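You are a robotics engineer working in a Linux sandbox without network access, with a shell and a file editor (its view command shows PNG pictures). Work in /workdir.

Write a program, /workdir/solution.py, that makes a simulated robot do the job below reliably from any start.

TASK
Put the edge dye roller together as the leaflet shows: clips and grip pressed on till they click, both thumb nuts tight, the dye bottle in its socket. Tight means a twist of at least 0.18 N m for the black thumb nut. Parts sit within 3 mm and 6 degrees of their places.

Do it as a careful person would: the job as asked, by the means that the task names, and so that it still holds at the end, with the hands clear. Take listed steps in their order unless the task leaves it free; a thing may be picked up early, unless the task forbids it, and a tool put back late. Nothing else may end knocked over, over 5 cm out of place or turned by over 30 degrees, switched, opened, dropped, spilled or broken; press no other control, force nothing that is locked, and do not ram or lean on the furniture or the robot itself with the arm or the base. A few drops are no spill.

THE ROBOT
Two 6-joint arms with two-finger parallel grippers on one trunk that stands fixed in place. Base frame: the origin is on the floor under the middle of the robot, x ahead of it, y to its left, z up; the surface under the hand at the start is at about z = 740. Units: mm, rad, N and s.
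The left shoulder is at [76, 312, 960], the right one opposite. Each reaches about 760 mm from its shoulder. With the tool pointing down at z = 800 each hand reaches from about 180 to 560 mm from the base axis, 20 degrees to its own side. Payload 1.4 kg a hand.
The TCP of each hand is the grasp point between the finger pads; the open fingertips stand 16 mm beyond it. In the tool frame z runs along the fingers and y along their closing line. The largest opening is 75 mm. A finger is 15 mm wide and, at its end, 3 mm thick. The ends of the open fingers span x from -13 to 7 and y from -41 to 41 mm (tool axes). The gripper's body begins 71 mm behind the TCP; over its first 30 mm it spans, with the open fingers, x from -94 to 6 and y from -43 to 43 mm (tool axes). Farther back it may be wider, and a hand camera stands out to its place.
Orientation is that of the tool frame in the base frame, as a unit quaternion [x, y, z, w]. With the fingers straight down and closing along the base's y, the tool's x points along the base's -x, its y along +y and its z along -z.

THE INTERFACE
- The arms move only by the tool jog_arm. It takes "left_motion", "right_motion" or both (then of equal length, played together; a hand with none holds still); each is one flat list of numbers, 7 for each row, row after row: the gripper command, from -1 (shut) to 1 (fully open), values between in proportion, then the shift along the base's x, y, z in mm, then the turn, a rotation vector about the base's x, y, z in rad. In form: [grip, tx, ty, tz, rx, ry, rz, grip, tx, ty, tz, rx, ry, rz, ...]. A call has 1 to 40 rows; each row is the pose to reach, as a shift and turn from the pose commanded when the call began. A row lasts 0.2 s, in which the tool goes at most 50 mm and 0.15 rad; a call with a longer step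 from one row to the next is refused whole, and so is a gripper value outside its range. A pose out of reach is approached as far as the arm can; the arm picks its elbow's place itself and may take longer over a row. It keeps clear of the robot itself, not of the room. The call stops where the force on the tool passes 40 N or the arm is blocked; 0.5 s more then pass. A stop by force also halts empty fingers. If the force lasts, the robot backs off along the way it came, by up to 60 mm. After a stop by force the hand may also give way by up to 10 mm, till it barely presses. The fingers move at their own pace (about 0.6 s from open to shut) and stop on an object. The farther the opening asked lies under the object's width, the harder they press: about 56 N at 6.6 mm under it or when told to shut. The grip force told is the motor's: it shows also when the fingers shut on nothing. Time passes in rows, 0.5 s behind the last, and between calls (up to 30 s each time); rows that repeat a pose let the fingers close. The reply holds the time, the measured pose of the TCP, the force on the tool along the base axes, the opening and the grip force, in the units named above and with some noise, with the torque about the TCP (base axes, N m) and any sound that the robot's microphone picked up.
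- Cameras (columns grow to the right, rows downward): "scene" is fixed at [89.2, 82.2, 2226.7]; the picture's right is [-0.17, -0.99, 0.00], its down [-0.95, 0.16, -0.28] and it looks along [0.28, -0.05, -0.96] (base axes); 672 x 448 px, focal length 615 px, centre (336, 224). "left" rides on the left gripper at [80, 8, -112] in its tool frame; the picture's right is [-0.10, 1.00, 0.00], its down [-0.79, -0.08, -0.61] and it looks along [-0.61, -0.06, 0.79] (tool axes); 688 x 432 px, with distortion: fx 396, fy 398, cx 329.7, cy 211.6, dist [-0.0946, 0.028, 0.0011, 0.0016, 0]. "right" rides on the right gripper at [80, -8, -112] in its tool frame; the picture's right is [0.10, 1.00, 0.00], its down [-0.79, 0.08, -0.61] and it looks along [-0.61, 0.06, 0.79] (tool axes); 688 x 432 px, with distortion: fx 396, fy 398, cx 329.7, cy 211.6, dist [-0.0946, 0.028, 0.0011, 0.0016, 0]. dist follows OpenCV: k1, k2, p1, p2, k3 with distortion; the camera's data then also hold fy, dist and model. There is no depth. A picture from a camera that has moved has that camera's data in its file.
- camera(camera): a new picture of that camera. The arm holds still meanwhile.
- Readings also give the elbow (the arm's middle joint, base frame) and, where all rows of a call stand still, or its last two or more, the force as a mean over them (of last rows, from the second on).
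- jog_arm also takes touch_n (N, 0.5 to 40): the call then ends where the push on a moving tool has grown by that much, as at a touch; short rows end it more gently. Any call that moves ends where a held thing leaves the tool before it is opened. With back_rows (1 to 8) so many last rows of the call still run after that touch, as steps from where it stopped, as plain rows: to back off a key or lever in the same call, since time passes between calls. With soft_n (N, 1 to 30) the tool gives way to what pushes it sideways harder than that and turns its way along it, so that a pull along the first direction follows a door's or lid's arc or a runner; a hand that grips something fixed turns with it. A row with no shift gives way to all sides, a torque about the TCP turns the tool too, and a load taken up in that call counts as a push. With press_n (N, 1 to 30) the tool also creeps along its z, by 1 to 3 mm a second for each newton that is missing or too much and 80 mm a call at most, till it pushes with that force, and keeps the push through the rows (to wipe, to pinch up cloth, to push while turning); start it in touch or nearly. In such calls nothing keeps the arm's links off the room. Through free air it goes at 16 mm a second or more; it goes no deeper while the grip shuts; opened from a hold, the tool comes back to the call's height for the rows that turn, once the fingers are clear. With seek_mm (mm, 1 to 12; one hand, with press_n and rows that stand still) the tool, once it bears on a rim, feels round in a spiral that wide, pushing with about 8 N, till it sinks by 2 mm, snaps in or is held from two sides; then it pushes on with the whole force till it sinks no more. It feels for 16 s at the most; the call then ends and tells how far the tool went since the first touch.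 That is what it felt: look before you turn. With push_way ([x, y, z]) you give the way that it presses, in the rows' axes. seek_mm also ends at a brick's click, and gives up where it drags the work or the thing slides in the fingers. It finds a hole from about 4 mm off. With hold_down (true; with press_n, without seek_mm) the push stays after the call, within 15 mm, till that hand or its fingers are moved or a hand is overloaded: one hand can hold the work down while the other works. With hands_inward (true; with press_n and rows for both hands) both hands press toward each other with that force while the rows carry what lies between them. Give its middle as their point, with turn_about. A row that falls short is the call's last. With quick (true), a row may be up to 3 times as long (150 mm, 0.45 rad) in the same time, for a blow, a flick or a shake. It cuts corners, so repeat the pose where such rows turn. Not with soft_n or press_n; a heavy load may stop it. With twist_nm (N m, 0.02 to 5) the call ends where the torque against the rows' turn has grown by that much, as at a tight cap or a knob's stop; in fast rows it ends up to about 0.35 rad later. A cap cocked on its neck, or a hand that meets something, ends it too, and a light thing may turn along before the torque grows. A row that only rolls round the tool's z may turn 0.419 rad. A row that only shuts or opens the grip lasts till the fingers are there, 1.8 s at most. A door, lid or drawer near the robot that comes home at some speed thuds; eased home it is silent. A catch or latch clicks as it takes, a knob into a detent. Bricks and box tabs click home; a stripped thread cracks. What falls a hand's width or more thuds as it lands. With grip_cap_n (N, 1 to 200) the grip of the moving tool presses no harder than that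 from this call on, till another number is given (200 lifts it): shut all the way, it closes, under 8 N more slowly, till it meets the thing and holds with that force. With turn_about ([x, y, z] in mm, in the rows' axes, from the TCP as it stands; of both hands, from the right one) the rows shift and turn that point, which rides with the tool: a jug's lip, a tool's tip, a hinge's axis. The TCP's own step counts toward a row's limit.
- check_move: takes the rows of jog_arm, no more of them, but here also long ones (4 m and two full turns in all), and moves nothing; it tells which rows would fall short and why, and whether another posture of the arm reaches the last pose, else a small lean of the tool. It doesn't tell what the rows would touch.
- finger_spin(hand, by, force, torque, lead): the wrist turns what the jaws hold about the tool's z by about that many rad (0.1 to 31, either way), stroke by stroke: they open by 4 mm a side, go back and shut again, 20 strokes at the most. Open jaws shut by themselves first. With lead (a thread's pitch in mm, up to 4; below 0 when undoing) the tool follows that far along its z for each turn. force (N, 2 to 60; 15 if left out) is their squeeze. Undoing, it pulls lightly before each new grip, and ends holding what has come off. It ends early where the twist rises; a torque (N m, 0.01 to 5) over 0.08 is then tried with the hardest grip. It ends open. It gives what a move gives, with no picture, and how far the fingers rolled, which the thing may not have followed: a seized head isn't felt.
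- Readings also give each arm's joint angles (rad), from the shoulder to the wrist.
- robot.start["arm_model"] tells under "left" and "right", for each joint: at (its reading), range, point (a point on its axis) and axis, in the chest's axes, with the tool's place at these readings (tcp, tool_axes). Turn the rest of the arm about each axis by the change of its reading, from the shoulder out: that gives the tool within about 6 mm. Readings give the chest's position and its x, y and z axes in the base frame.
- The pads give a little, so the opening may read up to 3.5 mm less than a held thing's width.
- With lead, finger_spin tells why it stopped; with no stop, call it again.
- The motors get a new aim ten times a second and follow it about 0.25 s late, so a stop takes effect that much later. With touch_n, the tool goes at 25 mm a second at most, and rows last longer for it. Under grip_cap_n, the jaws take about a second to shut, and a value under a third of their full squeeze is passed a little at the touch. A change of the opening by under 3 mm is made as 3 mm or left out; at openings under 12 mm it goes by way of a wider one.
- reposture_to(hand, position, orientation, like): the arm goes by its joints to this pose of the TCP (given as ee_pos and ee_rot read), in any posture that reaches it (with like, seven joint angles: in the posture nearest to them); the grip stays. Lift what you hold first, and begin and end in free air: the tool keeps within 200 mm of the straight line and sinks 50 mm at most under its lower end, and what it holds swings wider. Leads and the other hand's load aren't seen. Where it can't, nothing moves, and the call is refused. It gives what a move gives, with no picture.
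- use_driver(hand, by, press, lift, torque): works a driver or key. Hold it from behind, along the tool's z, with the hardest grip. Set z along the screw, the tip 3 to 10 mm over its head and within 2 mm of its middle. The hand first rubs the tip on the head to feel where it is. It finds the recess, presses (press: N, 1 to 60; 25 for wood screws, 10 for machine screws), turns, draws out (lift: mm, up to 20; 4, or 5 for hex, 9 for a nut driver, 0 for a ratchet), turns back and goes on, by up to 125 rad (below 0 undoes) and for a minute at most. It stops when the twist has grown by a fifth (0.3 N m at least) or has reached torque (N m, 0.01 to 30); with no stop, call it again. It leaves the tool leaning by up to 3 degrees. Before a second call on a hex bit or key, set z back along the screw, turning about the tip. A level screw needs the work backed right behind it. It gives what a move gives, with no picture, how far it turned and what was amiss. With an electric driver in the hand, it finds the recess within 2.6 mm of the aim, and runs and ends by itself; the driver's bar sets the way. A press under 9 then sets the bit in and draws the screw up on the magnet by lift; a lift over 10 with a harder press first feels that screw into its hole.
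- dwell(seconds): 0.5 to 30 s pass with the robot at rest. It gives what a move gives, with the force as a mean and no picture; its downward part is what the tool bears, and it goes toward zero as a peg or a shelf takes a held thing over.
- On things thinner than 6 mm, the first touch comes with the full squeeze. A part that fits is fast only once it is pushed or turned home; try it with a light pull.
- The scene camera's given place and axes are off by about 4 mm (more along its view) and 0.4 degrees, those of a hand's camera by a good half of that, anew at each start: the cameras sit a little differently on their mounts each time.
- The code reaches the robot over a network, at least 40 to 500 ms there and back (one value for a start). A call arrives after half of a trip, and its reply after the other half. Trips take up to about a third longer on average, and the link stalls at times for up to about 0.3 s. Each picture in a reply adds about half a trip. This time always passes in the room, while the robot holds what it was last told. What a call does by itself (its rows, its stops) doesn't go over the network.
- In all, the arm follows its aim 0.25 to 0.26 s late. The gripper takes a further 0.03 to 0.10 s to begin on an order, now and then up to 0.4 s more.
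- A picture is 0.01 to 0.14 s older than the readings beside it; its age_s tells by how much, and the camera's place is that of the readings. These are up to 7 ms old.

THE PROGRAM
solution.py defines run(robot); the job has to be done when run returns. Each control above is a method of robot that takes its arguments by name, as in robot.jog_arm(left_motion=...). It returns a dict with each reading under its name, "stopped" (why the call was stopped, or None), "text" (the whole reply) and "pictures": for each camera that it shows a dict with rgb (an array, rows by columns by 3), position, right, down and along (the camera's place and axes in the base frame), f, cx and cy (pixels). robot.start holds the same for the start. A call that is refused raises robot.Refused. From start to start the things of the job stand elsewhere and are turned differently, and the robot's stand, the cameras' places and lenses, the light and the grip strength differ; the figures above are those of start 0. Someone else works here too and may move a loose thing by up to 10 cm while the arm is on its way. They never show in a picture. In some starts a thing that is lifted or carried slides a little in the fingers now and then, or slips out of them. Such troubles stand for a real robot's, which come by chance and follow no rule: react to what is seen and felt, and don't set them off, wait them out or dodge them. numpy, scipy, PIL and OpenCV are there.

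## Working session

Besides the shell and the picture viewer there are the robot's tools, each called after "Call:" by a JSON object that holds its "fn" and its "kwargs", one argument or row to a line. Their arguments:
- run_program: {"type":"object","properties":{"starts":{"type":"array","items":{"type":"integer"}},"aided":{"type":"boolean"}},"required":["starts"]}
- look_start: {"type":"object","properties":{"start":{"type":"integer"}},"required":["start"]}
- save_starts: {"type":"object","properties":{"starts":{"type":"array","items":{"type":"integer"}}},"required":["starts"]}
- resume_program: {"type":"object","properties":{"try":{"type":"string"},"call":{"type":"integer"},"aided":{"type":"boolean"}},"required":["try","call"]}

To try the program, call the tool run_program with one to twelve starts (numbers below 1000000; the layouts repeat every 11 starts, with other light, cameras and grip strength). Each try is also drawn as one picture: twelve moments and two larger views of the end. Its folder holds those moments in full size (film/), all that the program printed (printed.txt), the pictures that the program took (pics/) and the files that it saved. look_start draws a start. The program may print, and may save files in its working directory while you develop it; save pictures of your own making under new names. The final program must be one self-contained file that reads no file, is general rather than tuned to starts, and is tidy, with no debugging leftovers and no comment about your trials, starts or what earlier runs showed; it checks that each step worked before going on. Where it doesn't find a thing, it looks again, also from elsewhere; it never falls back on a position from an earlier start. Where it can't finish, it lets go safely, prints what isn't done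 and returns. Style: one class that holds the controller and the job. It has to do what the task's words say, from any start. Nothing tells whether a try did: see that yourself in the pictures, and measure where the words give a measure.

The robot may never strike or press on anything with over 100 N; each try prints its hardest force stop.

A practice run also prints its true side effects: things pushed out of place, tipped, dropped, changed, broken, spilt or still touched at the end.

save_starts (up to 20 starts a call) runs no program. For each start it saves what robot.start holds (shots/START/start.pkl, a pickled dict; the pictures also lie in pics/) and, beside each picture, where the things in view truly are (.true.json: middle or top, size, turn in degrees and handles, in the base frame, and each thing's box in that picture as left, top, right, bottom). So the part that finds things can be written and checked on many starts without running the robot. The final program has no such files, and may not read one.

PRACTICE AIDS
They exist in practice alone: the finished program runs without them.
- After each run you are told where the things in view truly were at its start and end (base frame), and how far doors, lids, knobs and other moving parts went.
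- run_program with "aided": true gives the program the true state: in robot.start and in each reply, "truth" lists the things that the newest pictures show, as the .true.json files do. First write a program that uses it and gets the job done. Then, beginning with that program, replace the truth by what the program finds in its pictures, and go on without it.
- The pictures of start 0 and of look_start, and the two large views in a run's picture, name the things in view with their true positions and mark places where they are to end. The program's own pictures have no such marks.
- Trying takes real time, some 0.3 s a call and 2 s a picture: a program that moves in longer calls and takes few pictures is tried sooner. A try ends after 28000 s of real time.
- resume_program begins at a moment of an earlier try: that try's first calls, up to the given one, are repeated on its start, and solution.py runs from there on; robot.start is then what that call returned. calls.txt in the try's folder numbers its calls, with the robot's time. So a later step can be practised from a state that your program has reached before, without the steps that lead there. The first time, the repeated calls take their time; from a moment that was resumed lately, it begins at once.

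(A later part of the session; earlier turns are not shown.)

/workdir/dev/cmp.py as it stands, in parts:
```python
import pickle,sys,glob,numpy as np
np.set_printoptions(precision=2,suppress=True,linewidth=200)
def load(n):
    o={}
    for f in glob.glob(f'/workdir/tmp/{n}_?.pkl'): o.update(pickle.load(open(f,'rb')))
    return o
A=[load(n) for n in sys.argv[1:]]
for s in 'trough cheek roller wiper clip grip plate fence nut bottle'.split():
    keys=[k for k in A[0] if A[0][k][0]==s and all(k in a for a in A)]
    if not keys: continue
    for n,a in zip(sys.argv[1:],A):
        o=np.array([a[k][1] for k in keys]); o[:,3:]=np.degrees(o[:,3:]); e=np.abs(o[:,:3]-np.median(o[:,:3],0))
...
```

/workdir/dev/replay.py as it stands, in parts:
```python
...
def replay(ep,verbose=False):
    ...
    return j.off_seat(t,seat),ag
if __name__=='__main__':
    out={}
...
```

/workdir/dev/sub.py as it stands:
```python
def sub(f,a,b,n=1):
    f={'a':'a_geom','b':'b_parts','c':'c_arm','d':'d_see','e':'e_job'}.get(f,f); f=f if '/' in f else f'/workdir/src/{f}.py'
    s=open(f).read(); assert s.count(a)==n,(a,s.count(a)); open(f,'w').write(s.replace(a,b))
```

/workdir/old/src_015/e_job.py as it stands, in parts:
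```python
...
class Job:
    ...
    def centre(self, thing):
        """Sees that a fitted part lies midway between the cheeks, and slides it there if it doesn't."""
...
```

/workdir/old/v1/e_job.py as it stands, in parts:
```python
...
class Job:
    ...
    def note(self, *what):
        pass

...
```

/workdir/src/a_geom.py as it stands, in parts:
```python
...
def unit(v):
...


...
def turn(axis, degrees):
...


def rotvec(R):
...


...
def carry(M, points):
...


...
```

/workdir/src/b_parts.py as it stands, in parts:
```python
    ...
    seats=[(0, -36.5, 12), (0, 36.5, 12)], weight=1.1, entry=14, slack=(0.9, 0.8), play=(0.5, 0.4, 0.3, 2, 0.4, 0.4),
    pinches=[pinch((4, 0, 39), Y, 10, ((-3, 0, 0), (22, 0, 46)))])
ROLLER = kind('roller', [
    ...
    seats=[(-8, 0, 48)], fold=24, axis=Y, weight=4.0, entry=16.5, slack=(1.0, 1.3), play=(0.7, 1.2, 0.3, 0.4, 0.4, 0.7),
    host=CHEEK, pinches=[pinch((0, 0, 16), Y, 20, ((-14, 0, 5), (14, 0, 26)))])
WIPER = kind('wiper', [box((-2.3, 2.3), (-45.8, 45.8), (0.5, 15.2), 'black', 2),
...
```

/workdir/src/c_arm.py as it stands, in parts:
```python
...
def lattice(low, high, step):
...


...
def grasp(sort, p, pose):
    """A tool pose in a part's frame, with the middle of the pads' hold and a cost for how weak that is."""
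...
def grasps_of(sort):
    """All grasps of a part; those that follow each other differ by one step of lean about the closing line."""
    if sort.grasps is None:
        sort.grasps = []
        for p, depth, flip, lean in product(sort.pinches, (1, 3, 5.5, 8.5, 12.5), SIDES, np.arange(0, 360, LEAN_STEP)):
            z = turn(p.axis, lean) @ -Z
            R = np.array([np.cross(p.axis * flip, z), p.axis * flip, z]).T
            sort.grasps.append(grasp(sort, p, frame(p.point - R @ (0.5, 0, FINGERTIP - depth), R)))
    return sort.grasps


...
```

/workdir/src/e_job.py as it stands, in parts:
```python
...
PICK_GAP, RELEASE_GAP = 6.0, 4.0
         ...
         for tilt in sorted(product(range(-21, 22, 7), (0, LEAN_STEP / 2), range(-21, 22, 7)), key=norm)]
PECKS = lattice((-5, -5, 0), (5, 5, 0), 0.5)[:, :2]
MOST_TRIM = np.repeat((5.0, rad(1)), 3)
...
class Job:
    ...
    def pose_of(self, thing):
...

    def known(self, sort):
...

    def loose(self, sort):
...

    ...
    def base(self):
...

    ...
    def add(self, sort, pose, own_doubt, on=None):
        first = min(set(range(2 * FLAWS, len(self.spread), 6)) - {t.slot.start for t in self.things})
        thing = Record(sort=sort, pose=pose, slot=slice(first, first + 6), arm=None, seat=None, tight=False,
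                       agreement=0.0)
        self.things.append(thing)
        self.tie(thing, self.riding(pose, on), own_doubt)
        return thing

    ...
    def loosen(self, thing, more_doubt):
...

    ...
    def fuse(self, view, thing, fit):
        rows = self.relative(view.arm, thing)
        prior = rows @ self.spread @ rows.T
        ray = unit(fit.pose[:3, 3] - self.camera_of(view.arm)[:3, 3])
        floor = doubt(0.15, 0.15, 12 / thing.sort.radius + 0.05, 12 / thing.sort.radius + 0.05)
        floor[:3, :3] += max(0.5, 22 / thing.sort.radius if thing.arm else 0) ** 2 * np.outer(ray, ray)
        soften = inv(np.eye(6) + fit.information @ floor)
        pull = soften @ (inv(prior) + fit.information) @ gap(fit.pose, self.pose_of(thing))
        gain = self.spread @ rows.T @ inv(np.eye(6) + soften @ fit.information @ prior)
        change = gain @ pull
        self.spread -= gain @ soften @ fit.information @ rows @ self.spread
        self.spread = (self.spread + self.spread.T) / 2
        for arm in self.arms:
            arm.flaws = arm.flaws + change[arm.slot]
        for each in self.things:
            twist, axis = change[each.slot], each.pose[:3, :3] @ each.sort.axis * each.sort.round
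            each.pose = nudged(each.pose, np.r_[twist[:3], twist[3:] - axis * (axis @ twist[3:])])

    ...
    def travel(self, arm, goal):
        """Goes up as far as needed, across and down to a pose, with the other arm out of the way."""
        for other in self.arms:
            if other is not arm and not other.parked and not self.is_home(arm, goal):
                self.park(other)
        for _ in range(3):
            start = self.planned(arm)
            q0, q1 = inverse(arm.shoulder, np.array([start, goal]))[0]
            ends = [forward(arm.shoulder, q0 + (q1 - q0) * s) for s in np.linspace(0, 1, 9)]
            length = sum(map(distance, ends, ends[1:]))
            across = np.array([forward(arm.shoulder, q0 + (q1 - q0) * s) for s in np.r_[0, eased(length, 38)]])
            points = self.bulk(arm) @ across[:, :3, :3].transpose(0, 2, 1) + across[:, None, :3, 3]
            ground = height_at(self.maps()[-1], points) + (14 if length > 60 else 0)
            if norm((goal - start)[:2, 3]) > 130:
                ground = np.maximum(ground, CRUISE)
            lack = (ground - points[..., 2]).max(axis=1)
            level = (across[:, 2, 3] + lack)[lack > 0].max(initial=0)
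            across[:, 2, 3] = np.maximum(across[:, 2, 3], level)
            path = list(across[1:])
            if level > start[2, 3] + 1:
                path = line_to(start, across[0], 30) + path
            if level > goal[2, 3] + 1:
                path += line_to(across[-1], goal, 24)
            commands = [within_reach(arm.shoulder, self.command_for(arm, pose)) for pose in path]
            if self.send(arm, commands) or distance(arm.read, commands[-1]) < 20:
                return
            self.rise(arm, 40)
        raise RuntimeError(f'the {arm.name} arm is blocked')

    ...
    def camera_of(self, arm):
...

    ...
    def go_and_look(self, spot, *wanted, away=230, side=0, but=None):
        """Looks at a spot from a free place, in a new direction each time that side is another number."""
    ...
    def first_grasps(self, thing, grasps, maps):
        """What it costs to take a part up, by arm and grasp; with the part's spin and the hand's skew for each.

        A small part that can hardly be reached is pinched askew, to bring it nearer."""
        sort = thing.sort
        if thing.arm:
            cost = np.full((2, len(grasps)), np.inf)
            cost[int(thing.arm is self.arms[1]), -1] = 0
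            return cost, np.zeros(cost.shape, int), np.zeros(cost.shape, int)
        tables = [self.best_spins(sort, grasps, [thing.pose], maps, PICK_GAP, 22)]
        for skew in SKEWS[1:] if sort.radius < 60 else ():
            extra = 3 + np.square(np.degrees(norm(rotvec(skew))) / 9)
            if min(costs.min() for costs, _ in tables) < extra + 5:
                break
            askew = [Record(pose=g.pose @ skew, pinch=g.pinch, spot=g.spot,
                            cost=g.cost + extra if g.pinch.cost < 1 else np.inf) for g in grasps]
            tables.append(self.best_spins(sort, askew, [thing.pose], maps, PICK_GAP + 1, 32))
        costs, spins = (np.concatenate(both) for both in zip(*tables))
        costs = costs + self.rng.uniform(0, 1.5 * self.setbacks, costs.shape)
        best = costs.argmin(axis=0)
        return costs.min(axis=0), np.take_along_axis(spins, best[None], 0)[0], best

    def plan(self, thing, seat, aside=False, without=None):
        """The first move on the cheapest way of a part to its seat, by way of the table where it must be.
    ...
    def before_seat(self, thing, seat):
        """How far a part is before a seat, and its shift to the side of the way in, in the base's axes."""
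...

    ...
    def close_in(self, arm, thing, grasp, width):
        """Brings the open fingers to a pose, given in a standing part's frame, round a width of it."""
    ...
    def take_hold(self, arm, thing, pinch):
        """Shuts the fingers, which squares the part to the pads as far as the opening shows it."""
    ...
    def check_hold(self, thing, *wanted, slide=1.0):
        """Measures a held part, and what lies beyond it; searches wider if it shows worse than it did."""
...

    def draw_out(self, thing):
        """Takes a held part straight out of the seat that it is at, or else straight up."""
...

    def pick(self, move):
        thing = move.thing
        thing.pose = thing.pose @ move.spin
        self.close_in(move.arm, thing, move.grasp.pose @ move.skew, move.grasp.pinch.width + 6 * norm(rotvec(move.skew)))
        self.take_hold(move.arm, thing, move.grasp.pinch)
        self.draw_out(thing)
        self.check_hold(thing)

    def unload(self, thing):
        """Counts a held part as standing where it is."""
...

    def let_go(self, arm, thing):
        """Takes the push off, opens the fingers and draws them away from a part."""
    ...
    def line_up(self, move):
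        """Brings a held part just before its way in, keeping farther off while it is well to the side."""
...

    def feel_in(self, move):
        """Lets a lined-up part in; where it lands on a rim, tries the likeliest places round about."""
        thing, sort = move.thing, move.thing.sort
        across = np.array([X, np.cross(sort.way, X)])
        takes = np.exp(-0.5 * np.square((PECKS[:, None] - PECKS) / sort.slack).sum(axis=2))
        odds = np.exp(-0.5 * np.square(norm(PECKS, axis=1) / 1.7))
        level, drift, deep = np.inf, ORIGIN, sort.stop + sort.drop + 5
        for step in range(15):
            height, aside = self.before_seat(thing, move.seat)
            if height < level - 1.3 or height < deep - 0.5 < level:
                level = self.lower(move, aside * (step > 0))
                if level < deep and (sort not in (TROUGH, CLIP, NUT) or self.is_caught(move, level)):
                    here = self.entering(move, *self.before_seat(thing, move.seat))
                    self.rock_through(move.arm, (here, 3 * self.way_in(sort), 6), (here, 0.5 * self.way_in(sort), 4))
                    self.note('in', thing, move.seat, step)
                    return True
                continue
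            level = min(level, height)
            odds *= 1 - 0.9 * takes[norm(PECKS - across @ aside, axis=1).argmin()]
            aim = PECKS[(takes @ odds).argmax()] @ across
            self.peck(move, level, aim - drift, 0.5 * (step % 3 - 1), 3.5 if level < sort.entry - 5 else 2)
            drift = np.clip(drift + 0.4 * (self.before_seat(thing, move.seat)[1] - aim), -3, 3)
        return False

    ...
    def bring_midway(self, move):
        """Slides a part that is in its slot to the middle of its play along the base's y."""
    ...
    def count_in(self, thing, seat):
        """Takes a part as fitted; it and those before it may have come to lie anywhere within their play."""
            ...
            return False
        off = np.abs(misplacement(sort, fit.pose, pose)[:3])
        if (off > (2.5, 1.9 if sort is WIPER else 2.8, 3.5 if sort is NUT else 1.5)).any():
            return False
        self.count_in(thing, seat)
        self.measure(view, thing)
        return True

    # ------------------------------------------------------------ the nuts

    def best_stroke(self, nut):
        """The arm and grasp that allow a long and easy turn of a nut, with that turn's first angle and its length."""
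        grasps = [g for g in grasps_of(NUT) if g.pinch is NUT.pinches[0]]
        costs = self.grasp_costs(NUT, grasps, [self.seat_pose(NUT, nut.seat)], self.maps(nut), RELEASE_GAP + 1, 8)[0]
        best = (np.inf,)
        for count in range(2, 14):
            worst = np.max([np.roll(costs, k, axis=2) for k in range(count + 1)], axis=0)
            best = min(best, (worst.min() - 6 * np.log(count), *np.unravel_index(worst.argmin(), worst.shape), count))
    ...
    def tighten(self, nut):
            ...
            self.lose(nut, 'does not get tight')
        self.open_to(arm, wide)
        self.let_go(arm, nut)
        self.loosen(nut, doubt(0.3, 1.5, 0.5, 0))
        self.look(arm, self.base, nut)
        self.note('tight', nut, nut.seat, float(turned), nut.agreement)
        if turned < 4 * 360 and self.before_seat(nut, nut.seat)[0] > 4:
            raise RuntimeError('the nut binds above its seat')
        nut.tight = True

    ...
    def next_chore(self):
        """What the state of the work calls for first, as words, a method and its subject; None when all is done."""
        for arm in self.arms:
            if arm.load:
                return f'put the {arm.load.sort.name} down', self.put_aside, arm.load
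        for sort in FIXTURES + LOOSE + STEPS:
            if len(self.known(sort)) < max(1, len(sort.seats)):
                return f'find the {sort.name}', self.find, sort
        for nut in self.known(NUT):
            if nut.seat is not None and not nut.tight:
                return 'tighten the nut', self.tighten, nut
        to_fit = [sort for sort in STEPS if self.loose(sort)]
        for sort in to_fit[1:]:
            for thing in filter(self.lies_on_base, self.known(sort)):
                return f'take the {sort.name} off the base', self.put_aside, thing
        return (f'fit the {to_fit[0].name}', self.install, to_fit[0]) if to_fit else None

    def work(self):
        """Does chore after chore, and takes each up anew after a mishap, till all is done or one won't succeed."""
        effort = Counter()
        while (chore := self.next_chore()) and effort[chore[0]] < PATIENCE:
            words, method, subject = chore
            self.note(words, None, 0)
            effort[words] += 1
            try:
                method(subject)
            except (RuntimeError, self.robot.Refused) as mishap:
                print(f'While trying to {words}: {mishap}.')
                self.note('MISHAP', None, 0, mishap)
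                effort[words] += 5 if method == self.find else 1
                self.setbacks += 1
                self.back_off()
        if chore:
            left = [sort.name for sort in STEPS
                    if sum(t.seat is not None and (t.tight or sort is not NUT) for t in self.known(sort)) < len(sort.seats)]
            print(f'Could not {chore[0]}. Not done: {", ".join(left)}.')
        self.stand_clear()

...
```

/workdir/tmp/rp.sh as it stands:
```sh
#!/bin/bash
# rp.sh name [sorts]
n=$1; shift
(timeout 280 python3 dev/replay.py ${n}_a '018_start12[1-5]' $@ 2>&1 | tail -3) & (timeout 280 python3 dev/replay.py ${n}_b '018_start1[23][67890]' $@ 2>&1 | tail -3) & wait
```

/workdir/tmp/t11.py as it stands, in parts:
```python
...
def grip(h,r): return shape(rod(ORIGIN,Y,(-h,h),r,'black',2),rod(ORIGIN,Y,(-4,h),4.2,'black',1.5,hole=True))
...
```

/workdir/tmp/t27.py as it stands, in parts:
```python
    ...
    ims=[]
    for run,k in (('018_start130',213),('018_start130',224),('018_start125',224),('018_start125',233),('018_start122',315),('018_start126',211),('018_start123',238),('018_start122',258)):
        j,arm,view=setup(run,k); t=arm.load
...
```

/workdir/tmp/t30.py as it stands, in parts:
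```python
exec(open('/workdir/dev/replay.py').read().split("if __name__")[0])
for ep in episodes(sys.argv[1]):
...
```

View /workdir/tmp/a.png

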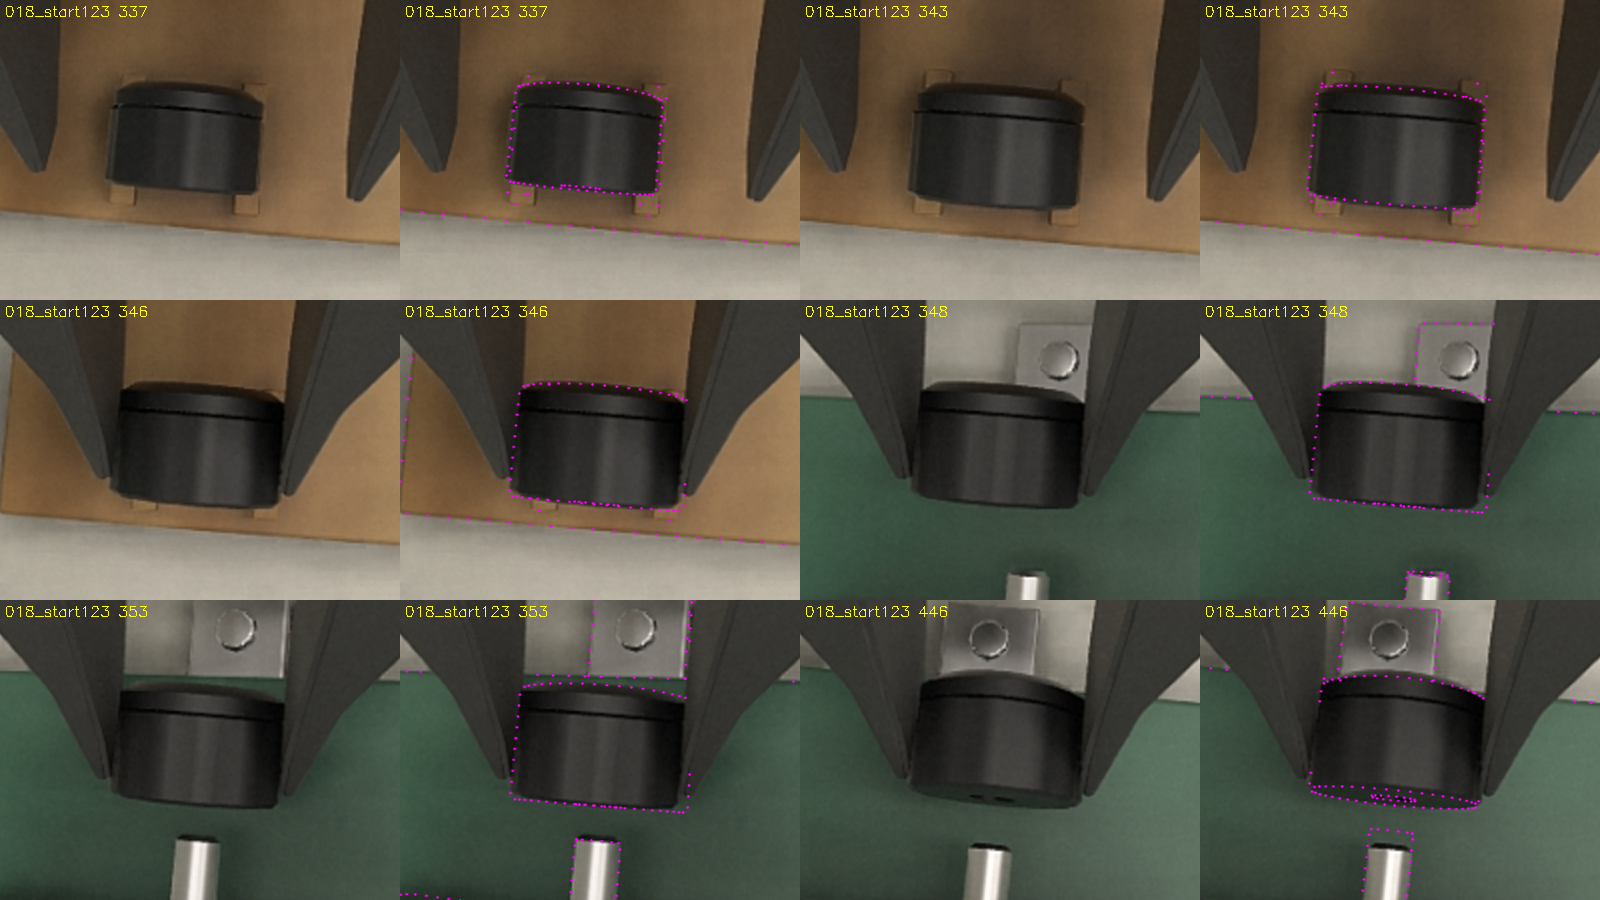

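```bash
cd /workdir; cat > tmp/t32.py <<'E'
exec(open('/workdir/dev/replay.py').read().split("if __name__")[0])
print(replay(Record(run='018_start123',n0=330,n1=354,arm='right',seat=0),True)[0])
E
python3 tmp/t32.py; tmp/rp.sh n2; sed -i 's|max(0.5, 22 / thing.sort.radius if thing.arm else 0)|max(0.5, 22 / thing.sort.radius)|' src/e_job.py; python3 tmp/t32.py;  tmp/rp.sh n3;  sed -i 's|max(0.5, 22 / thing.sort.radius)|max(0.5, 45 / thing.sort.radius)|' src/e_job.py; python3 tmp/t32.py;  tmp/rp.sh n4; python3 dev/cmp.py old n2 n3 n4
```

```text
   333 False 0.66 (0.1 4.8 2.4)(-0.9 0.2 -0.2)
   337 False 0.60 (-0.6 -1.6 1.5)(3.3 -1.4 0.2)
   339 False 0.42 (0.1 -0.2 2.3)(-0.5 0.1 -0.3)
   341 False 0.43 (-0.2 0.7 0.9)(-0.2 0.0 -0.1)
   343 False 0.38 (0.2 0.2 -0.2)(0.0 -0.1 -0.1)
   346 True 0.43 (-0.5 0.3 2.2)(1.5 -0.6 -0.0)
   348 True 0.61 (-0.8 0.3 1.7)(1.2 -0.0 0.6)
   351 True 0.58 (-0.3 0.1 0.7)(-0.3 -0.0 0.1)
   353 True 0.60 (-0.1 0.0 0.3)(-0.1 0.0 0.1)
[  0.28 -16.63  -1.21   0.     0.    -0.  ]
   333 False 0.66 (0.1 4.8 2.3)(-0.9 0.2 -0.2)
   337 False 0.60 (-0.6 -1.6 1.3)(3.3 -1.4 0.2)
   339 False 0.42 (0.1 -0.2 2.1)(-0.3 0.1 -0.3)
   341 False 0.44 (-0.1 0.8 0.7)(-0.2 0.0 -0.1)
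   343 False 0.39 (0.2 0.2 -0.1)(0.0 -0.1 -0.1)
   346 True 0.43 (-0.5 0.2 2.4)(0.9 -0.4 -0.0)
   348 True 0.61 (-0.8 0.4 1.8)(1.6 -0.0 0.7)
   351 True 0.58 (-0.3 0.1 0.6)(-0.3 -0.0 0.1)
   353 True 0.60 (-0.2 0.0 0.3)(-0.1 0.0 0.1)
[  0.34 -16.63  -1.36   0.     0.    -0.01]
   333 False 0.66 (0.1 4.8 2.3)(-0.9 0.2 -0.2)
   337 False 0.60 (-0.6 -1.7 1.0)(3.3 -1.4 0.1)
   339 False 0.42 (0.1 -0.2 1.7)(-0.1 -0.0 -0.2)
   341 False 0.42 (-0.2 0.7 0.7)(-0.0 -0.1 -0.1)
   343 False 0.39 (0.2 0.2 -0.1)(0.0 -0.1 -0.1)
   346 True 0.55 (0.2 0.2 0.1)(3.9 -1.6 0.3)
   348 True 0.64 (0.1 0.0 -0.3)(0.4 -0.0 0.3)
   351 True 0.67 (0.2 0.0 -0.4)(-0.1 -0.0 0.2)
   353 True 0.68 (0.1 -0.0 -0.2)(-0.0 -0.0 0.1)
[  3.27 -17.14  -7.71   0.05  -0.     0.01]
trough old    10 mean [0.52 0.64 0.7 ] sd [1.27 0.91 0.38 0.14 0.14 0.13] max [2.34 2.03 0.7 ]
trough n2     10 mean [1.44 0.56 0.61] sd [1.42 0.9  0.38 0.26 0.21 0.15] max [3.54 2.01 0.68]
trough n3     10 mean [1.44 0.56 0.61] sd [1.42 0.9  0.38 0.26 0.21 0.15] max [3.53 2.01 0.68]
trough n4     10 mean [1.3  0.58 0.56] sd [1.45 0.9  0.38 0.25 0.23 0.15] max [3.57 2.01 0.72]
cheek  old    19 mean [ 0.79 -0.07 -0.02] sd [1.13 0.74 0.66 0.17 0.13 0.12] max [2.56 1.49 1.7 ]
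cheek  n2     19 mean [ 0.86 -0.06 -0.03] sd [1.03 0.73 0.67 0.18 0.14 0.12] max [1.77 1.49 1.71]
cheek  n3     19 mean [ 0.86 -0.06 -0.03] sd [1.03 0.73 0.67 0.18 0.14 0.12] max [1.77 1.49 1.71]
cheek  n4     19 mean [ 0.96 -0.05  0.08] sd [0.94 0.71 0.79 0.19 0.45 0.12] max [1.72 1.49 1.92]
roller old     9 mean [0.07 0.63 0.64] sd [0.66 0.92 0.25 0.11 0.   0.1 ] max [1.27 2.01 0.37]
roller n2      9 mean [0.07 0.63 0.64] sd [0.68 0.92 0.25 0.11 0.   0.09] max [1.24 2.   0.37]
roller n3      9 mean [0.07 0.63 0.64] sd [0.68 0.92 0.25 0.11 0.   0.09] max [1.24 2.   0.37]
roller n4      9 mean [0.07 0.62 0.64] sd [0.71 0.92 0.26 0.11 0.   0.09] max [1.25 1.99 0.42]
wiper  old     9 mean [0.74 0.93 0.28] sd [0.66 1.38 0.47 0.13 0.15 0.13] max [1.11 2.89 0.91]
wiper  n2      9 mean [0.65 0.91 0.3 ] sd [0.8  1.36 0.48 0.13 0.84 0.43] max [1.8  2.9  0.91]
wiper  n3      9 mean [0.65 0.91 0.3 ] sd [0.8  1.36 0.48 0.13 0.85 0.43] max [1.8  2.9  0.91]
wiper  n4      9 mean [0.6  0.92 0.31] sd [0.79 1.37 0.47 0.14 0.71 0.37] max [1.77 2.9  0.89]
clip   old    17 mean [-1.27 -0.35  1.55] sd [2.11 0.71 1.33 0.15 0.08 0.13] max [4.76 1.77 3.56]
clip   n2     17 mean [ 0.43 -0.37  0.76] sd [0.76 0.74 0.54 0.58 1.39 0.86] max [1.51 1.86 1.57]
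clip   n3     17 mean [ 0.38 -0.36  0.79] sd [0.79 0.74 0.54 0.57 1.39 0.83] max [1.8  1.85 1.52]
clip   n4     17 mean [ 0.65 -0.38  0.68] sd [1.04 0.75 0.5  0.6  1.33 0.99] max [3.27 1.93 1.45]
grip   old     9 mean [-0.39  2.51  0.16] sd [0.4  1.08 0.56 0.12 0.   0.04] max [0.65 2.48 1.05]
grip   n2      9 mean [-0.4   2.51  0.24] sd [0.4  1.14 0.55 0.11 0.   0.06] max [0.65 2.7  1.15]
grip   n3      9 mean [-0.39  2.51  0.19] sd [0.4  1.13 0.54 0.1  0.   0.06] max [0.62 2.66 1.03]
grip   n4      9 mean [-0.38  2.53  0.04] sd [0.39 1.06 0.52 0.12 0.   0.06] max [0.62 2.4  0.99]
plate  old     9 mean [0.39 0.73 2.13] sd [1.18 0.73 0.88 0.13 0.11 0.06] max [1.98 1.44 1.4 ]
plate  n2      9 mean [0.39 0.73 2.13] sd [1.17 0.73 0.88 0.13 0.11 0.06] max [1.95 1.44 1.39]
plate  n3      9 mean [0.39 0.73 2.13] sd [1.17 0.73 0.88 0.13 0.11 0.06] max [1.95 1.44 1.39]
plate  n4      9 mean [0.39 0.73 2.13] sd [1.17 0.73 0.89 0.13 0.11 0.06] max [1.95 1.46 1.42]
fence  old     9 mean [0.52 0.45 0.2 ] sd [1.01 0.67 0.47 0.13 0.07 0.12] max [2.52 1.17 1.24]
fence  n2      9 mean [0.42 0.44 0.26] sd [1.07 0.65 0.44 0.15 0.07 0.12] max [2.71 1.14 1.11]
fence  n3      9 mean [0.41 0.43 0.26] sd [1.06 0.65 0.44 0.15 0.07 0.12] max [2.71 1.14 1.1 ]
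fence  n4      9 mean [0.41 0.44 0.27] sd [1.06 0.65 0.45 0.15 0.06 0.12] max [2.72 1.13 1.12]
nut    old    17 mean [-0.38 -0.04  6.  ] sd [0.66 0.78 0.42 0.18 0.17 0.  ] max [1.39 1.6  1.13]
nut    n2     17 mean [-0.55 -0.07  6.1 ] sd [0.51 0.92 0.39 0.33 0.46 0.  ] max [1.44 2.59 1.17]
nut    n3     17 mean [-0.35  0.03  6.02] sd [0.58 0.87 0.41 0.31 0.5  0.  ] max [1.55 1.64 1.14]
nut    n4     17 mean [-0.28  0.06  5.97] sd [0.59 0.83 0.39 0.41 0.63 0.  ] max [2.13 1.7  1.1 ]
bottle old     8 mean [ 1.17 -0.89  1.07] sd [0.9  1.15 0.7  0.13 0.25 0.  ] max [1.8  2.24 1.55]
bottle n2      8 mean [ 1.16 -0.89  1.07] sd [0.86 1.14 0.69 0.13 0.25 0.  ] max [1.64 2.17 1.54]
bottle n3      8 mean [ 1.16 -0.89  1.07] sd [0.86 1.14 0.69 0.13 0.25 0.  ] max [1.64 2.17 1.54]
bottle n4      8 mean [ 1.15 -0.88  1.07] sd [0.84 1.13 0.68 0.13 0.25 0.  ] max [1.6  2.16 1.51]
```

```bash
cd /workdir; grep -H 'slipped\|left the\|LOST' runs/01[0-9]*/log.txt | grep -v MISHAP | cut -c6-200; ls runs | sed 's/_.*//' | uniq -c | tr '\n' ' '
```

```text
012_start3/log.txt:[153 351s]    !! stopped in row 12 (right hand): the held thing left the tool; the commanded pose is now the measured one
012_start3/log.txt:[154 351s] LOST cheek has slipped out
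012_start3/log.txt:[179 402s]    !! stopped in row 13 (left hand): the held thing left the tool; the commanded pose is now the measured one
012_start3/log.txt:[180 402s] LOST cheek has slipped out
013_start4/log.txt:[235 518s]    !! stopped in row 14 (right hand): the held thing left the tool; the commanded pose is now the measured one
013_start4/log.txt:[238 523s] LOST nut was missed
013_start4/log.txt:[259 559s]    !! stopped in row 16 (right hand): the held thing left the tool; the commanded pose is now the measured one
013_start4/log.txt:[262 566s] LOST nut has slipped out
013_start4/log.txt:[280 601s]    !! stopped in row 15 (right hand): the held thing left the tool; the commanded pose is now the measured one
013_start4/log.txt:[283 608s] LOST nut has slipped out
013_start4/log.txt:[298 642s]    !! stopped in row 30 (right hand): the held thing left the tool; the commanded pose is now the measured one
013_start4/log.txt:[301 646s] LOST nut has slipped out
013_start4/log.txt:[319 680s]    !! stopped in row 16 (right hand): the held thing left the tool; the commanded pose is now the measured one
013_start4/log.txt:[322 688s] LOST nut has slipped out
013_start7/log.txt:[55 126s] LOST nut is not where it was
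013_start9/log.txt:[132 367s]    !! stopped in row 15 (left hand): the held thing left the tool; the commanded pose is now the measured one
013_start9/log.txt:[135 373s] LOST nut was missed
013_start9/log.txt:[162 424s]    !! stopped in row 12 (left hand): the held thing left the tool; the commanded pose is now the measured one
013_start9/log.txt:[163 424s] LOST nut has slipped out
013_start9/log.txt:[219 543s]    !! stopped in row 11 (left hand): the held thing left the tool; the commanded pose is now the measured one
013_start9/log.txt:[222 548s] LOST nut was missed
013_start9/log.txt:[292 719s]    !! stopped in row 11 (left hand): the held thing left the tool; the commanded pose is now the measured one
013_start9/log.txt:[295 724s] LOST nut was missed
013_start9/log.txt:[347 834s]    !! stopped in row 13 (left hand): the held thing left the tool; the commanded pose is now the measured one
013_start9/log.txt:[350 840s] LOST nut was missed
014_start0/log.txt:[40 119s] LOST trough is not where it was
014_start0/log.txt:[230 490s] LOST clip is not where it was
014_start0/log.txt:[363 740s] LOST grip is not where it was
014_start0/log.txt:[497 983s] LOST nut is not where it was
014_start0/log.txt:[589 1267s] LOST nut does not get tight
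014_start0/log.txt:[665 1401s] LOST nut does not get tight
014_start0/log.txt:[742 1538s] LOST nut does not get tight
014_start0/log.txt:[816 1670s] LOST nut does not get tight
014_start0/log.txt:[893 1807s] LOST nut does not get tight
014_start0/log.txt:[969 1940s] LOST nut does not get tight
014_start0/log.txt:[1046 2078s] LOST nut does not get tight
014_start0/log.txt:[1119 2208s] LOST nut does not get tight
014_start10/log.txt:[546 1153s] LOST nut does not get tight
014_start10/log.txt:[620 1277s] LOST nut does not get tight
014_start10/log.txt:[800 1690s] LOST nut does not get tight
014_start3/log.txt:[403 738s] LOST roller is not where it was
014_start3/log.txt:[408 745s] LOST roller is not where it was
014_start3/log.txt:[432 776s] LOST roller is not where it was
014_start3/log.txt:[517 905s] LOST roller is not where it was
014_start3/log.txt:[522 912s] LOST roller is not where it was
014_start3/log.txt:[563 981s] LOST roller is not where it was
014_start4/log.txt:[45 127s] LOST trough is not where it was
014_start4/log.txt:[620 1343s] LOST nut does not get tight
014_start4/log.txt:[815 1792s] LOST nut does not get tight
014_start5/log.txt:[110 272s]    !! stopped in row 11 (left hand): the held thing left the tool; the commanded pose is now the measured one
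014_start5/log.txt:[110 272s] LOST cheek has slipped out
014_start7/log.txt:[642 1389s] LOST nut does not get tight
014_start7/log.txt:[873 1951s] LOST nut does not get tight
014_start8/log.txt:[381 750s] LOST roller is not where it was
014_start8/log.txt:[386 758s] LOST roller is not where it was
014_start8/log.txt:[708 1244s] LOST roller is not where it was
015_start110/log.txt:[565 1203s]    !! stopped in row 27 (right hand): the held thing left the tool; the commanded pose is now the measured one
015_start110/log.txt:[565 1203s] LOST nut has come off its stud
015_start110/log.txt:[779 1713s] LOST nut does not get tight
015_start111/log.txt:[52 142s]    !! stopped in row 31 (right hand): the held thing left the tool; the commanded pose is now the measured one
015_start111/log.txt:[52 142s] LOST trough has slipped out
015_start111/log.txt:[598 1320s] LOST nut does not get tight
015_start111/log.txt:[776 1770s] LOST nut does not get tight
015_start111/log.txt:[816 1844s]    !! stopped in row 22 (right hand): the held thing left the tool; the commanded pose is now the measured one
015_start111/log.txt:[816 1844s] LOST nut has come off its stud
015_start113/log.txt:[316 609s] LOST clip is not where it was
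015_start113/log.txt:[323 624s] LOST clip cannot be brought to its place
015_start113/log.txt:[328 640s] LOST clip cannot be brought to its place
015_start113/log.txt:[333 657s] LOST clip cannot be brought to its place
015_start113/log.txt:[338 674s] LOST clip cannot be brought to its place
015_start113/log.txt:[343 690s] LOST clip cannot be brought to its place
015_start113/log.txt:[348 707s] LOST clip cannot be brought to its place
015_start113/log.txt:[353 723s] LOST clip cannot be brought to its place
015_start114/log.txt:[344 838s] LOST wiper cannot be brought to its place
015_start114/log.txt:[353 858s] LOST wiper cannot be brought to its place
015_start114/log.txt:[362 879s] LOST wiper cannot be brought to its place
015_start114/log.txt:[371 899s] LOST wiper cannot be brought to its place
015_start114/log.txt:[380 920s] LOST wiper cannot be brought to its place
015_start114/log.txt:[389 939s] LOST wiper cannot be brought to its place
015_start114/log.txt:[398 959s] LOST wiper cannot be brought to its place
015_start115/log.txt:[316 628s]    !! stopped in row 11 (right hand): the held thing left the tool; the commanded pose is now the measured one
015_start115/log.txt:[316 628s] LOST plate has slipped out
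015_start115/log.txt:[503 1056s] LOST nut does not get tight
015_start117/log.txt:[588 1406s] LOST nut has come off its stud
015_start119/log.txt:[37 108s] LOST trough is not where it was
015_start119/log.txt:[232 510s] LOST clip is not where it was
015_start119/log.txt:[586 1398s] LOST nut does not get tight
015_start119/log.txt:[702 1654s] LOST nut does not get tight
015_start119/log.txt:[815 1903s] LOST nut does not get tight
015_start119/log.txt:[1015 2461s] LOST nut does not get tight
015_start120/log.txt:[667 1575s] LOST nut does not get tight
015_start120/log.txt:[796 1830s] LOST nut does not get tight
015_start120/log.txt:[928 2088s] LOST nut does not get tight
018_start127/log.txt:[376 863s] LOST nut is not where it was
018_start127/log.txt:[486 1218s] LOST nut is not where it was
018_start127/log.txt:[493 1235s] LOST nut is not where it was
018_start127/log.txt:[500 1253s] LOST nut is not where it was
018_start127/log.txt:[507 1270s] LOST nut is not where it was
018_start127/log.txt:[514 1287s] LOST nut is not where it was
018_start127/log.txt:[521 1304s] LOST nut is not where it was
018_start129/log.txt:[141 283s]    !! stopped in row 15 (left hand): the held thing left the tool; the commanded pose is now the measured one
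018_start129/log.txt:[141 283s] LOST cheek has slipped out
018_start129/log.txt:[275 613s] LOST cheek was missed
018_start129/log.txt:[399 944s] LOST cheek cannot be brought to its place
      1 002       1 003       1 004       1 005       1 006       1 007       2 008       2 009      11 010       5 011       5 012       8 013      11 014      11 015       1 016       1 017      11 018       1 sim1       1 sim2 
```

```bash
cd /workdir; for x in 012_start3 014_start5 015_start111 015_start115 018_start129; do echo "#### $x"; grep -B9 'LOST.*slipped out' runs/$x/log.txt | grep -v '== ' | cut -c1-250 | grep 'PICK\|held\|LOST\|WIDE\|lined\|lower'; done
```

```text
#### 012_start3
[143 327s] PICK cheek (531.5 -16.1 752.6)(-0.1 0.3 -3.0) right seat 0 cost 2.4 w 10 z (0.49 -0.05 -0.87) x (-0.87 -0.03 -0.49) -> z (0.49 0.00 -0.87) x (-0.87 0.00 -0.49)
[153 351s]    !! stopped in row 12 (right hand): the held thing left the tool; the commanded pose is now the measured one
[154 351s] LOST cheek has slipped out
[169 384s] PICK cheek (528.6 267.1 749.6)(-2.4 0.1 0.3) left seat 1 cost 2.3 w 10 z (0.50 -0.02 -0.87) x (-0.87 0.04 -0.50) -> z (0.49 0.00 -0.87) x (-0.87 0.00 -0.49)
[179 402s]    !! stopped in row 13 (left hand): the held thing left the tool; the commanded pose is now the measured one
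[180 402s] LOST cheek has slipped out
#### 014_start5
[99 253s] PICK cheek (503.1 290.6 749.3)(-1.0 -0.1 0.1) left seat 1 cost 2.0 w 10 skew (0 0 0) z (0.50 -0.01 -0.87) x (-0.87 0.02 -0.50) -> z (0.50 0.00 -0.87) x (-0.87 0.00 -0.50)
[110 272s]    !! stopped in row 11 (left hand): the held thing left the tool; the commanded pose is now the measured one
[110 272s] LOST cheek has slipped out
#### 015_start111
[41 116s] PICK trough (259.1 141.8 739.9)(121.5 -0.1 0.1) right seat 0 cost 6.2 w 52 skew (0 0 0) z (-0.37 0.60 -0.71) x (0.37 -0.60 -0.71) -> z (0.71 0.00 -0.71) x (-0.71 -0.00 -0.71)
[51 135s] held open 50.9 vs plan (-0.6 0.0 0.2)(0.3 -0.1 0.1)
[52 142s]    !! stopped in row 31 (right hand): the held thing left the tool; the commanded pose is now the measured one
[52 142s] LOST trough has slipped out
#### 015_start115
[304 608s] PICK plate (500.3 -445.2 761.1)(-21.3 0.0 -0.2) right seat 0 cost 4.0 w 58 skew (0 0 0) z (0.46 -0.18 -0.87) x (-0.81 0.31 -0.50) -> z (0.50 -0.00 -0.87) x (-0.87 0.00 -0.50)
[316 628s]    !! stopped in row 11 (right hand): the held thing left the tool; the commanded pose is now the measured one
[316 628s] LOST plate has slipped out
#### 018_start129
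[130 264s] PICK cheek (447.4 254.5 749.3)(15.4 0.0 0.3) left seat 0 cost 2.8 w 10 skew (0 0 0) z (0.68 0.19 -0.71) x (-0.68 -0.18 -0.71) -> z (0.71 0.00 -0.71) x (-0.71 -0.00 -0.71)
[140 279s] held open 9.3 vs plan (-1.5 0.1 -0.0)(0.0 -0.3 -0.4)
[141 283s]    !! stopped in row 15 (left hand): the held thing left the tool; the commanded pose is now the measured one
[141 283s] LOST cheek has slipped out
```

```bash
cd /workdir; cat tmp/t26.py | head -30; cat tmp/t23.py | head -50
```

```text
import re,glob,numpy as np,collections
R=collections.defaultdict(list)
for d in sorted(glob.glob('/workdir/runs/01[458]_start*')):
    held=None
    for l in open(d+'/log.txt'):
        m=re.match(r'\[\d+ \d+s\] PICK (\w+)',l)
        if m: name=m.group(1); held=None
        if ' held open' in l: held=name; k=0
        if re.search(r'\] (in |==|MISHAP|released)',l): held=None
        if held and l.startswith('       pic'):
            ms=re.findall(rf'({held[:7]}|WIDE):([\d.]+)\((\S+) (\S+) (\S+)\)([\d.]+)',l)
            for w,a,x,y,z,r in ms:
                v=np.array([x,y,z],float)
                if np.linalg.norm(v)>2 or float(r)>3: R[held].append(f'{d[-12:]} {l.split()[0]} k{k} {w[:1]} {a} ({x} {y} {z}) {r}')
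            k+=1
for k in R:
    print('##',k); print('\n'.join(R[k]))
exec(open('/workdir/dev/wrap.py').read())
def load(run,n):
    j=restore(run,n); j.note=lambda *a:None
    for t in j.things: t.tight=False
    return j
def tell(j,t,seat=0,steps=4):
    for i in range(steps):
        t0=time.time(); m=j.plan(t,seat)
        if m is None:
            arm=min(j.arms,key=lambda e:norm(t.pose[:3,3]-e.shoulder)); h=j.best_hook(t,arm)
            print('   no plan; hook',h and (pf(h[0]),fmt(h[0][:3,2],2),fmt(h[0][:3,1],2),fmt(h[1],0)),f'{time.time()-t0:.1f}s')
            if h is None: return
            t.pose=shifted(t.pose,h[1]*0.9); continue
        T=t.pose@m.spin@m.grasp.pose; G=m.goal@m.grasp.pose
        print(f'   {m.arm.name} seat {m.seat} cost {m.cost:.1f} w {m.grasp.pinch.width} z',fmt(T[:3,2],2),'->',fmt(G[:3,2],2),pf(m.goal),f'{time.time()-t0:.1f}s')
        if m.seat is not None: return
        t.pose=m.goal
if __name__=='__main__':
    import re
    L=open('/workdir/runs/015_start113/log.txt').read(); n=int(re.search(r'\[(\d+) \d+s\] LOST clip cannot',L).group(1))-1
    for p in ((716,112),(735,-150),(745,-200),(765,300),(700,30)):
        j=load('015_start113',n); t=j.loose(CLIP)[0]; seat=1-[c.seat for c in j.known(CLIP) if c.seat is not None][0]
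        t.pose=shifted(t.pose,np.r_[p-carry(t.pose,CLIP.middle)[:2],0]); print('clip',pf(t.pose),round(min(norm((t.pose[:3,3]-a.shoulder)[:2]) for a in j.arms))); tell(j,t,seat)
    for yaw,p in ((0,(520,420,748.3)),(90,(560,420,748.3)),(180,(540,420,748.3)),(40,(400,-20,740))):
        j=load('015_start116',186); t=j.loose(WIPER)[0]; t.pose=resting(WIPER,turn(Z,yaw)@turn(Y,90),np.array(p,float)); t.pose=shifted(t.pose,Z*0.2); print('wiper',pf(t.pose)); tell(j,t)
    j=load('015_start117',345); t=j.known(PLATE)[0]; t.seat=None; t.arm=None; j.arms[0].load=j.arms[1].load=None; t.pose=resting(PLATE,turn(Z,30),np.array((380,-60,740.))); print('plate'); tell(j,t)
```

```bash
cd /workdir; python3 - <<'E'
exec(open('/workdir/dev/sub.py').read())
sub('e',"max(0.5, 45 / thing.sort.radius)","max(0.5, 25 / thing.sort.radius)")
sub('b',"""    pinches=[pinch((4, 0, 39), Y, 10, ((-3, 0, 0), (22, 0, 46)))])""","""    rests=(LEVEL, turn(Y, 90)), falls=(turn(X, 90), turn(X, -90)),
    pinches=[pinch((4, 0, 39), Y, 10, ((-3, 0, 0), (22, 0, 46))),
             pinch((9, 0, 23), Z, 46, ((-3, -5, 23), (22, 5, 23)), 1)])""")
sub('b',"""    host=CHEEK, pinches=[pinch((0, 0, 16), Y, 20,""","""    host=CHEEK, falls=(turn(X, 24), turn(X, -33)), pinches=[pinch((0, 0, 16), Y, 20,""")
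sub('c',"z = turn(p.axis, lean) @ -Z","z = turn(p.axis, lean) @ (X if p.axis[2] else -Z)")
sub('e',"maps, PICK_GAP, 22)]","maps, PICK_GAP, 22 if sort.radius < 45 else 37)]")
# pecks
sub('e',"PECKS = lattice((-5, -5, 0), (5, 5, 0), 0.5)[:, :2]","PECKS = lattice((-8, -8, 0), (8, 8, 0), 0.5)[:, :2]")
sub('e','''    def feel_in(self, move):
        """Lets a lined-up part in; where it lands on a rim, tries the likeliest places round about."""
''','''    def feel_in(self, move, mistrust):
        """Lets a lined-up part in; where it lands on a rim, tries the likeliest places round about.

        mistrust: how far off the camera may be about the part's distance, the more the smaller it is."""
''')
sub('e',"""        odds = np.exp(-0.5 * np.square(norm(PECKS, axis=1) / 1.7))
""","""        ray = unit(carry(inv(self.base.pose), [self.pose_of(thing)[:3, 3], self.camera_of(move.arm)[:3, 3]]).T @ (1, -1))
        blind = across @ ray * mistrust / sort.radius
        odds = np.exp(-0.5 * (PECKS @ inv(1.5 ** 2 * np.eye(2) + np.outer(blind, blind)) * PECKS).sum(axis=1))
""")
sub('e',"""        for _ in range(3):
            self.line_up(move)
            self.heard = []
            if self.feel_in(move):""","""        for mistrust in (40, 110):
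            self.line_up(move)
            self.heard = []
            if self.feel_in(move, mistrust):""")
# wiper
sub('e','''    def pick(self, move):
        thing = move.thing
        thing.pose = thing.pose @ move.spin
        self.close_in(move.arm, thing, move.grasp.pose @ move.skew, move.grasp.pinch.width + 6 * norm(rotvec(move.skew)))
        self.take_hold(move.arm, thing, move.grasp.pinch)
        self.draw_out(thing)
        self.check_hold(thing)
''','''    def grip(self, move):
        thing, pinch = move.thing, move.grasp.pinch
        thing.pose = thing.pose @ move.spin
        self.close_in(move.arm, thing, move.grasp.pose @ move.skew, pinch.width + 6 * norm(rotvec(move.skew)))
        self.take_hold(move.arm, thing, pinch)

    def pick(self, move):
        self.grip(move)
        self.draw_out(move.thing)
        self.check_hold(move.thing)
''')
sub('e','''    # ------------------------------------------------------------ the nuts
''','''    def centre(self, wiper):
        """Sees that the pressing has left the wiper midway between the cheeks, and slides it back if not."""
        self.loosen(wiper, np.diag(np.square(np.r_[2.5 * Y, ORIGIN])))
        for side in (0, 1):
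            self.go_and_look(carry(wiper.pose, WIPER.middle), self.base, wiper, away=200, side=side)
        self.note('centre', wiper, 0, wiper.agreement, float(np.sqrt(np.diag(self.spread)[wiper.slot][1])))
        move = abs(self.before_seat(wiper, 0)[1][1]) > 1.8 and self.plan(wiper, 0)
        if move and move.seat is not None:
            self.grip(move)
            self.bring_midway(move)
            self.unload(wiper)
            self.let_go(move.arm, wiper)
            self.count_in(wiper, 0)
        else:
            wiper.finished = True

    # ------------------------------------------------------------ the nuts
''')
sub('e',"seat=None, tight=False,","seat=None, finished=False,")
sub('e',"nut.tight = True","nut.finished = True")
sub('e',"and not nut.tight:","and not nut.finished:")
sub('e',"(t.tight or sort is not NUT)","(t.finished or sort is not NUT)")
sub('e',"""        to_fit = [sort for sort in STEPS if self.loose(sort)]
""","""        to_fit = [sort for sort in STEPS if self.loose(sort)]
        if to_fit[:1] == [PLATE] and not self.known(WIPER)[0].finished:
            return 'centre the wiper', self.centre, self.known(WIPER)[0]
""")
E
grep -n 'to_fit\[:1\]' src/e_job.py; sed -n 1,60p dev/sim.py
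```

```text
1100:        if to_fit[:1] == [PLATE] and not self.known(WIPER)[0].finished:
"""offline kinematic mock with a crude renderer; usage: sim.py START [method]"""
exec(open('/workdir/dev/wrap.py').read())
BASES={10:(482.5,199),1:(483,-199),8:(533,-50),6:(534,50),0:(533,-50),2:(533,0),3:(533,-50),4:(533,-50),5:(533,-50),7:(583,50),9:(533,50)}
def layout(st):
    f=f'/workdir/dev/layout{st}.pkl'
    if os.path.exists(f): return [[KINDS[n],M] for n,M in pickle.load(open(f,'rb'))]
    T=json.load(open(f'/workdir/shots/{st}/pics/000_scene.true.json'))['things']; W=[[BASE,frame((*BASES[st],740))]]
    for x in T:
        s=NAMES[x['name']]; R=turn(Z,x['yaw']+90)
        if s is WIPER or s is PLATE:
            b=PARTS_BOARD if s is WIPER else ROLLER_REST; q=[p for r,p in b.riders if r is s][0]
            M=frame(np.r_[(x['centre']-R@np.array(q,float))[:2],740],R); W.append([b,M]); W+=[[r,M@frame(p)] for r,p in b.riders]
        if s in LOOSE:
            if x['tilt']>60: R=R@turn(X,90 if x['tilt']<130 else 180)
            W.append([s,resting(s,R,np.r_[x['centre'][:2],x['foot_top_z'][0]])])
    return W
RAYS={}
def render(p,cam,items):
    h,w=p['rgb'].shape[:2]; key=(p['f'],p['cx'])
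    if key not in RAYS:
        r=sight(p,np.eye(4),np.stack(np.meshgrid(np.arange(w),np.arange(h)),-1).reshape(-1,2)).reshape(h,w,3); RAYS[key]=r.astype('f')
    rays=RAYS[key]; im=np.tile(np.float32(TONES['table']),(h,w,1)); zb=np.full((h,w),1e9,'f'); eye=cam[:3,3]
    for form,M in items:
        for so in form.solids:
            C=carry(M,so.corners); px,d=project(p,cam,C)
            if d.min()<4: continue
            lo=np.clip(px.min(0)-8,0,(w,h)).astype(int); hi=np.clip(px.max(0)+9,0,(w,h)).astype(int)
            if (hi-lo).min()<1: continue
            sl=np.s_[lo[1]:hi[1],lo[0]:hi[0]]; L=inv(M)@cam; n=(so.planes[:,:3]@L[:3,:3]).astype('f')
            slope=rays[sl]@n.T+1e-9; t=-(so.planes[:,:3]@L[:3,3]+so.planes[:,3]).astype('f')/slope
            ent=np.where(slope<0,t,0); k=ent.argmax(-1); e=ent.max(-1); hit=(e<np.where(slope>0,t,1e9).min(-1))&(e<zb[sl])&(e>0)
            tone=np.nan_to_num(np.array(TONES[so.tone],float),nan=150); sh=0.75+0.3*(so.planes[:,:3]@M[:3,:3].T)@unit((0.5,0.3,0.8))
            zb[sl][hit]=e[hit]; im[sl][hit]=sh[k[hit],None]*tone
    return np.clip(cv2.GaussianBlur(im,(0,0),0.8)+rng.normal(size=im.shape)*1.5,0,255).astype(np.uint8)
class Sim:
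    class Refused(Exception): pass
    def __init__(s,st):
        s.start=pickle.load(open(f'/workdir/shots/{st}/start.pkl','rb')); s.W=layout(st%11); s.st={k:v for k,v in s.start.items() if k!='pictures'}; s.st['text']=''
        s.cmd={h:lib.pose(s.st,h) for h in('left','right')}; s.mount={h:inv(s.cmd[h])@given_camera(s.start['pictures'][h]) for h in s.cmd}
        s.at=dict(s.cmd); s.held={h:None for h in s.cmd}; s.w={h:75. for h in s.cmd}; s.n=0; s.turns={}
        s.start=dict(s.start,pictures={h:s.camera(h)['pictures'][h] for h in('left','right','scene')})
    def camera(s,camera):
        p=dict(s.start['pictures'][camera]); items=[(k.form,M) for k,M in s.W]
        if camera=='scene': cam=given_camera(p)
        else:
            cam=s.at[camera]@s.mount[camera]; p.update(position=cam[:3,3],right=cam[:3,0],down=cam[:3,1],along=cam[:3,2]); items+=hand_items(s.at[camera],s.w[camera])[1:]
        p['rgb']=render(p,cam,items); s.n+=1; s.st['clock']+=.3
        return {'pictures':{camera:p},'text':'','stopped':None}
    def seated(s,t): return any(norm((s.W[0][1]@q-t[1])[:3,3])<2 for q in t[0].seats)
    def jog_arm(s,left_motion=None,right_motion=None,**k):
        s.n+=1; s.st=dict(s.st,text='',stopped=None,heard=None)
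        for h,m in(('left',left_motion),('right',right_motion)):
            if m is None: continue
            m=np.array(m).reshape(-1,7); assert 0<len(m)<=40 and abs(m[:,0]).max()<=1; M0=prev=s.cmd[h]; s.st['clock']+=len(m)*.2+.8
            for r in m:
                F=nudged(M0,r[1:]); g=gap(F,prev); assert norm(g[:3])<50 and norm(g[3:])<.15,'step'
                if inverse(lib.SH[h],F)[1]<-.03: print('unreachable row',s.n,h,F[:3,3])
                prev=F; ask=(r[0]+1)*37.5
                if s.held[h] and ask>s.w[h]+1: s.held[h]=None
                if not s.held[h]:
```

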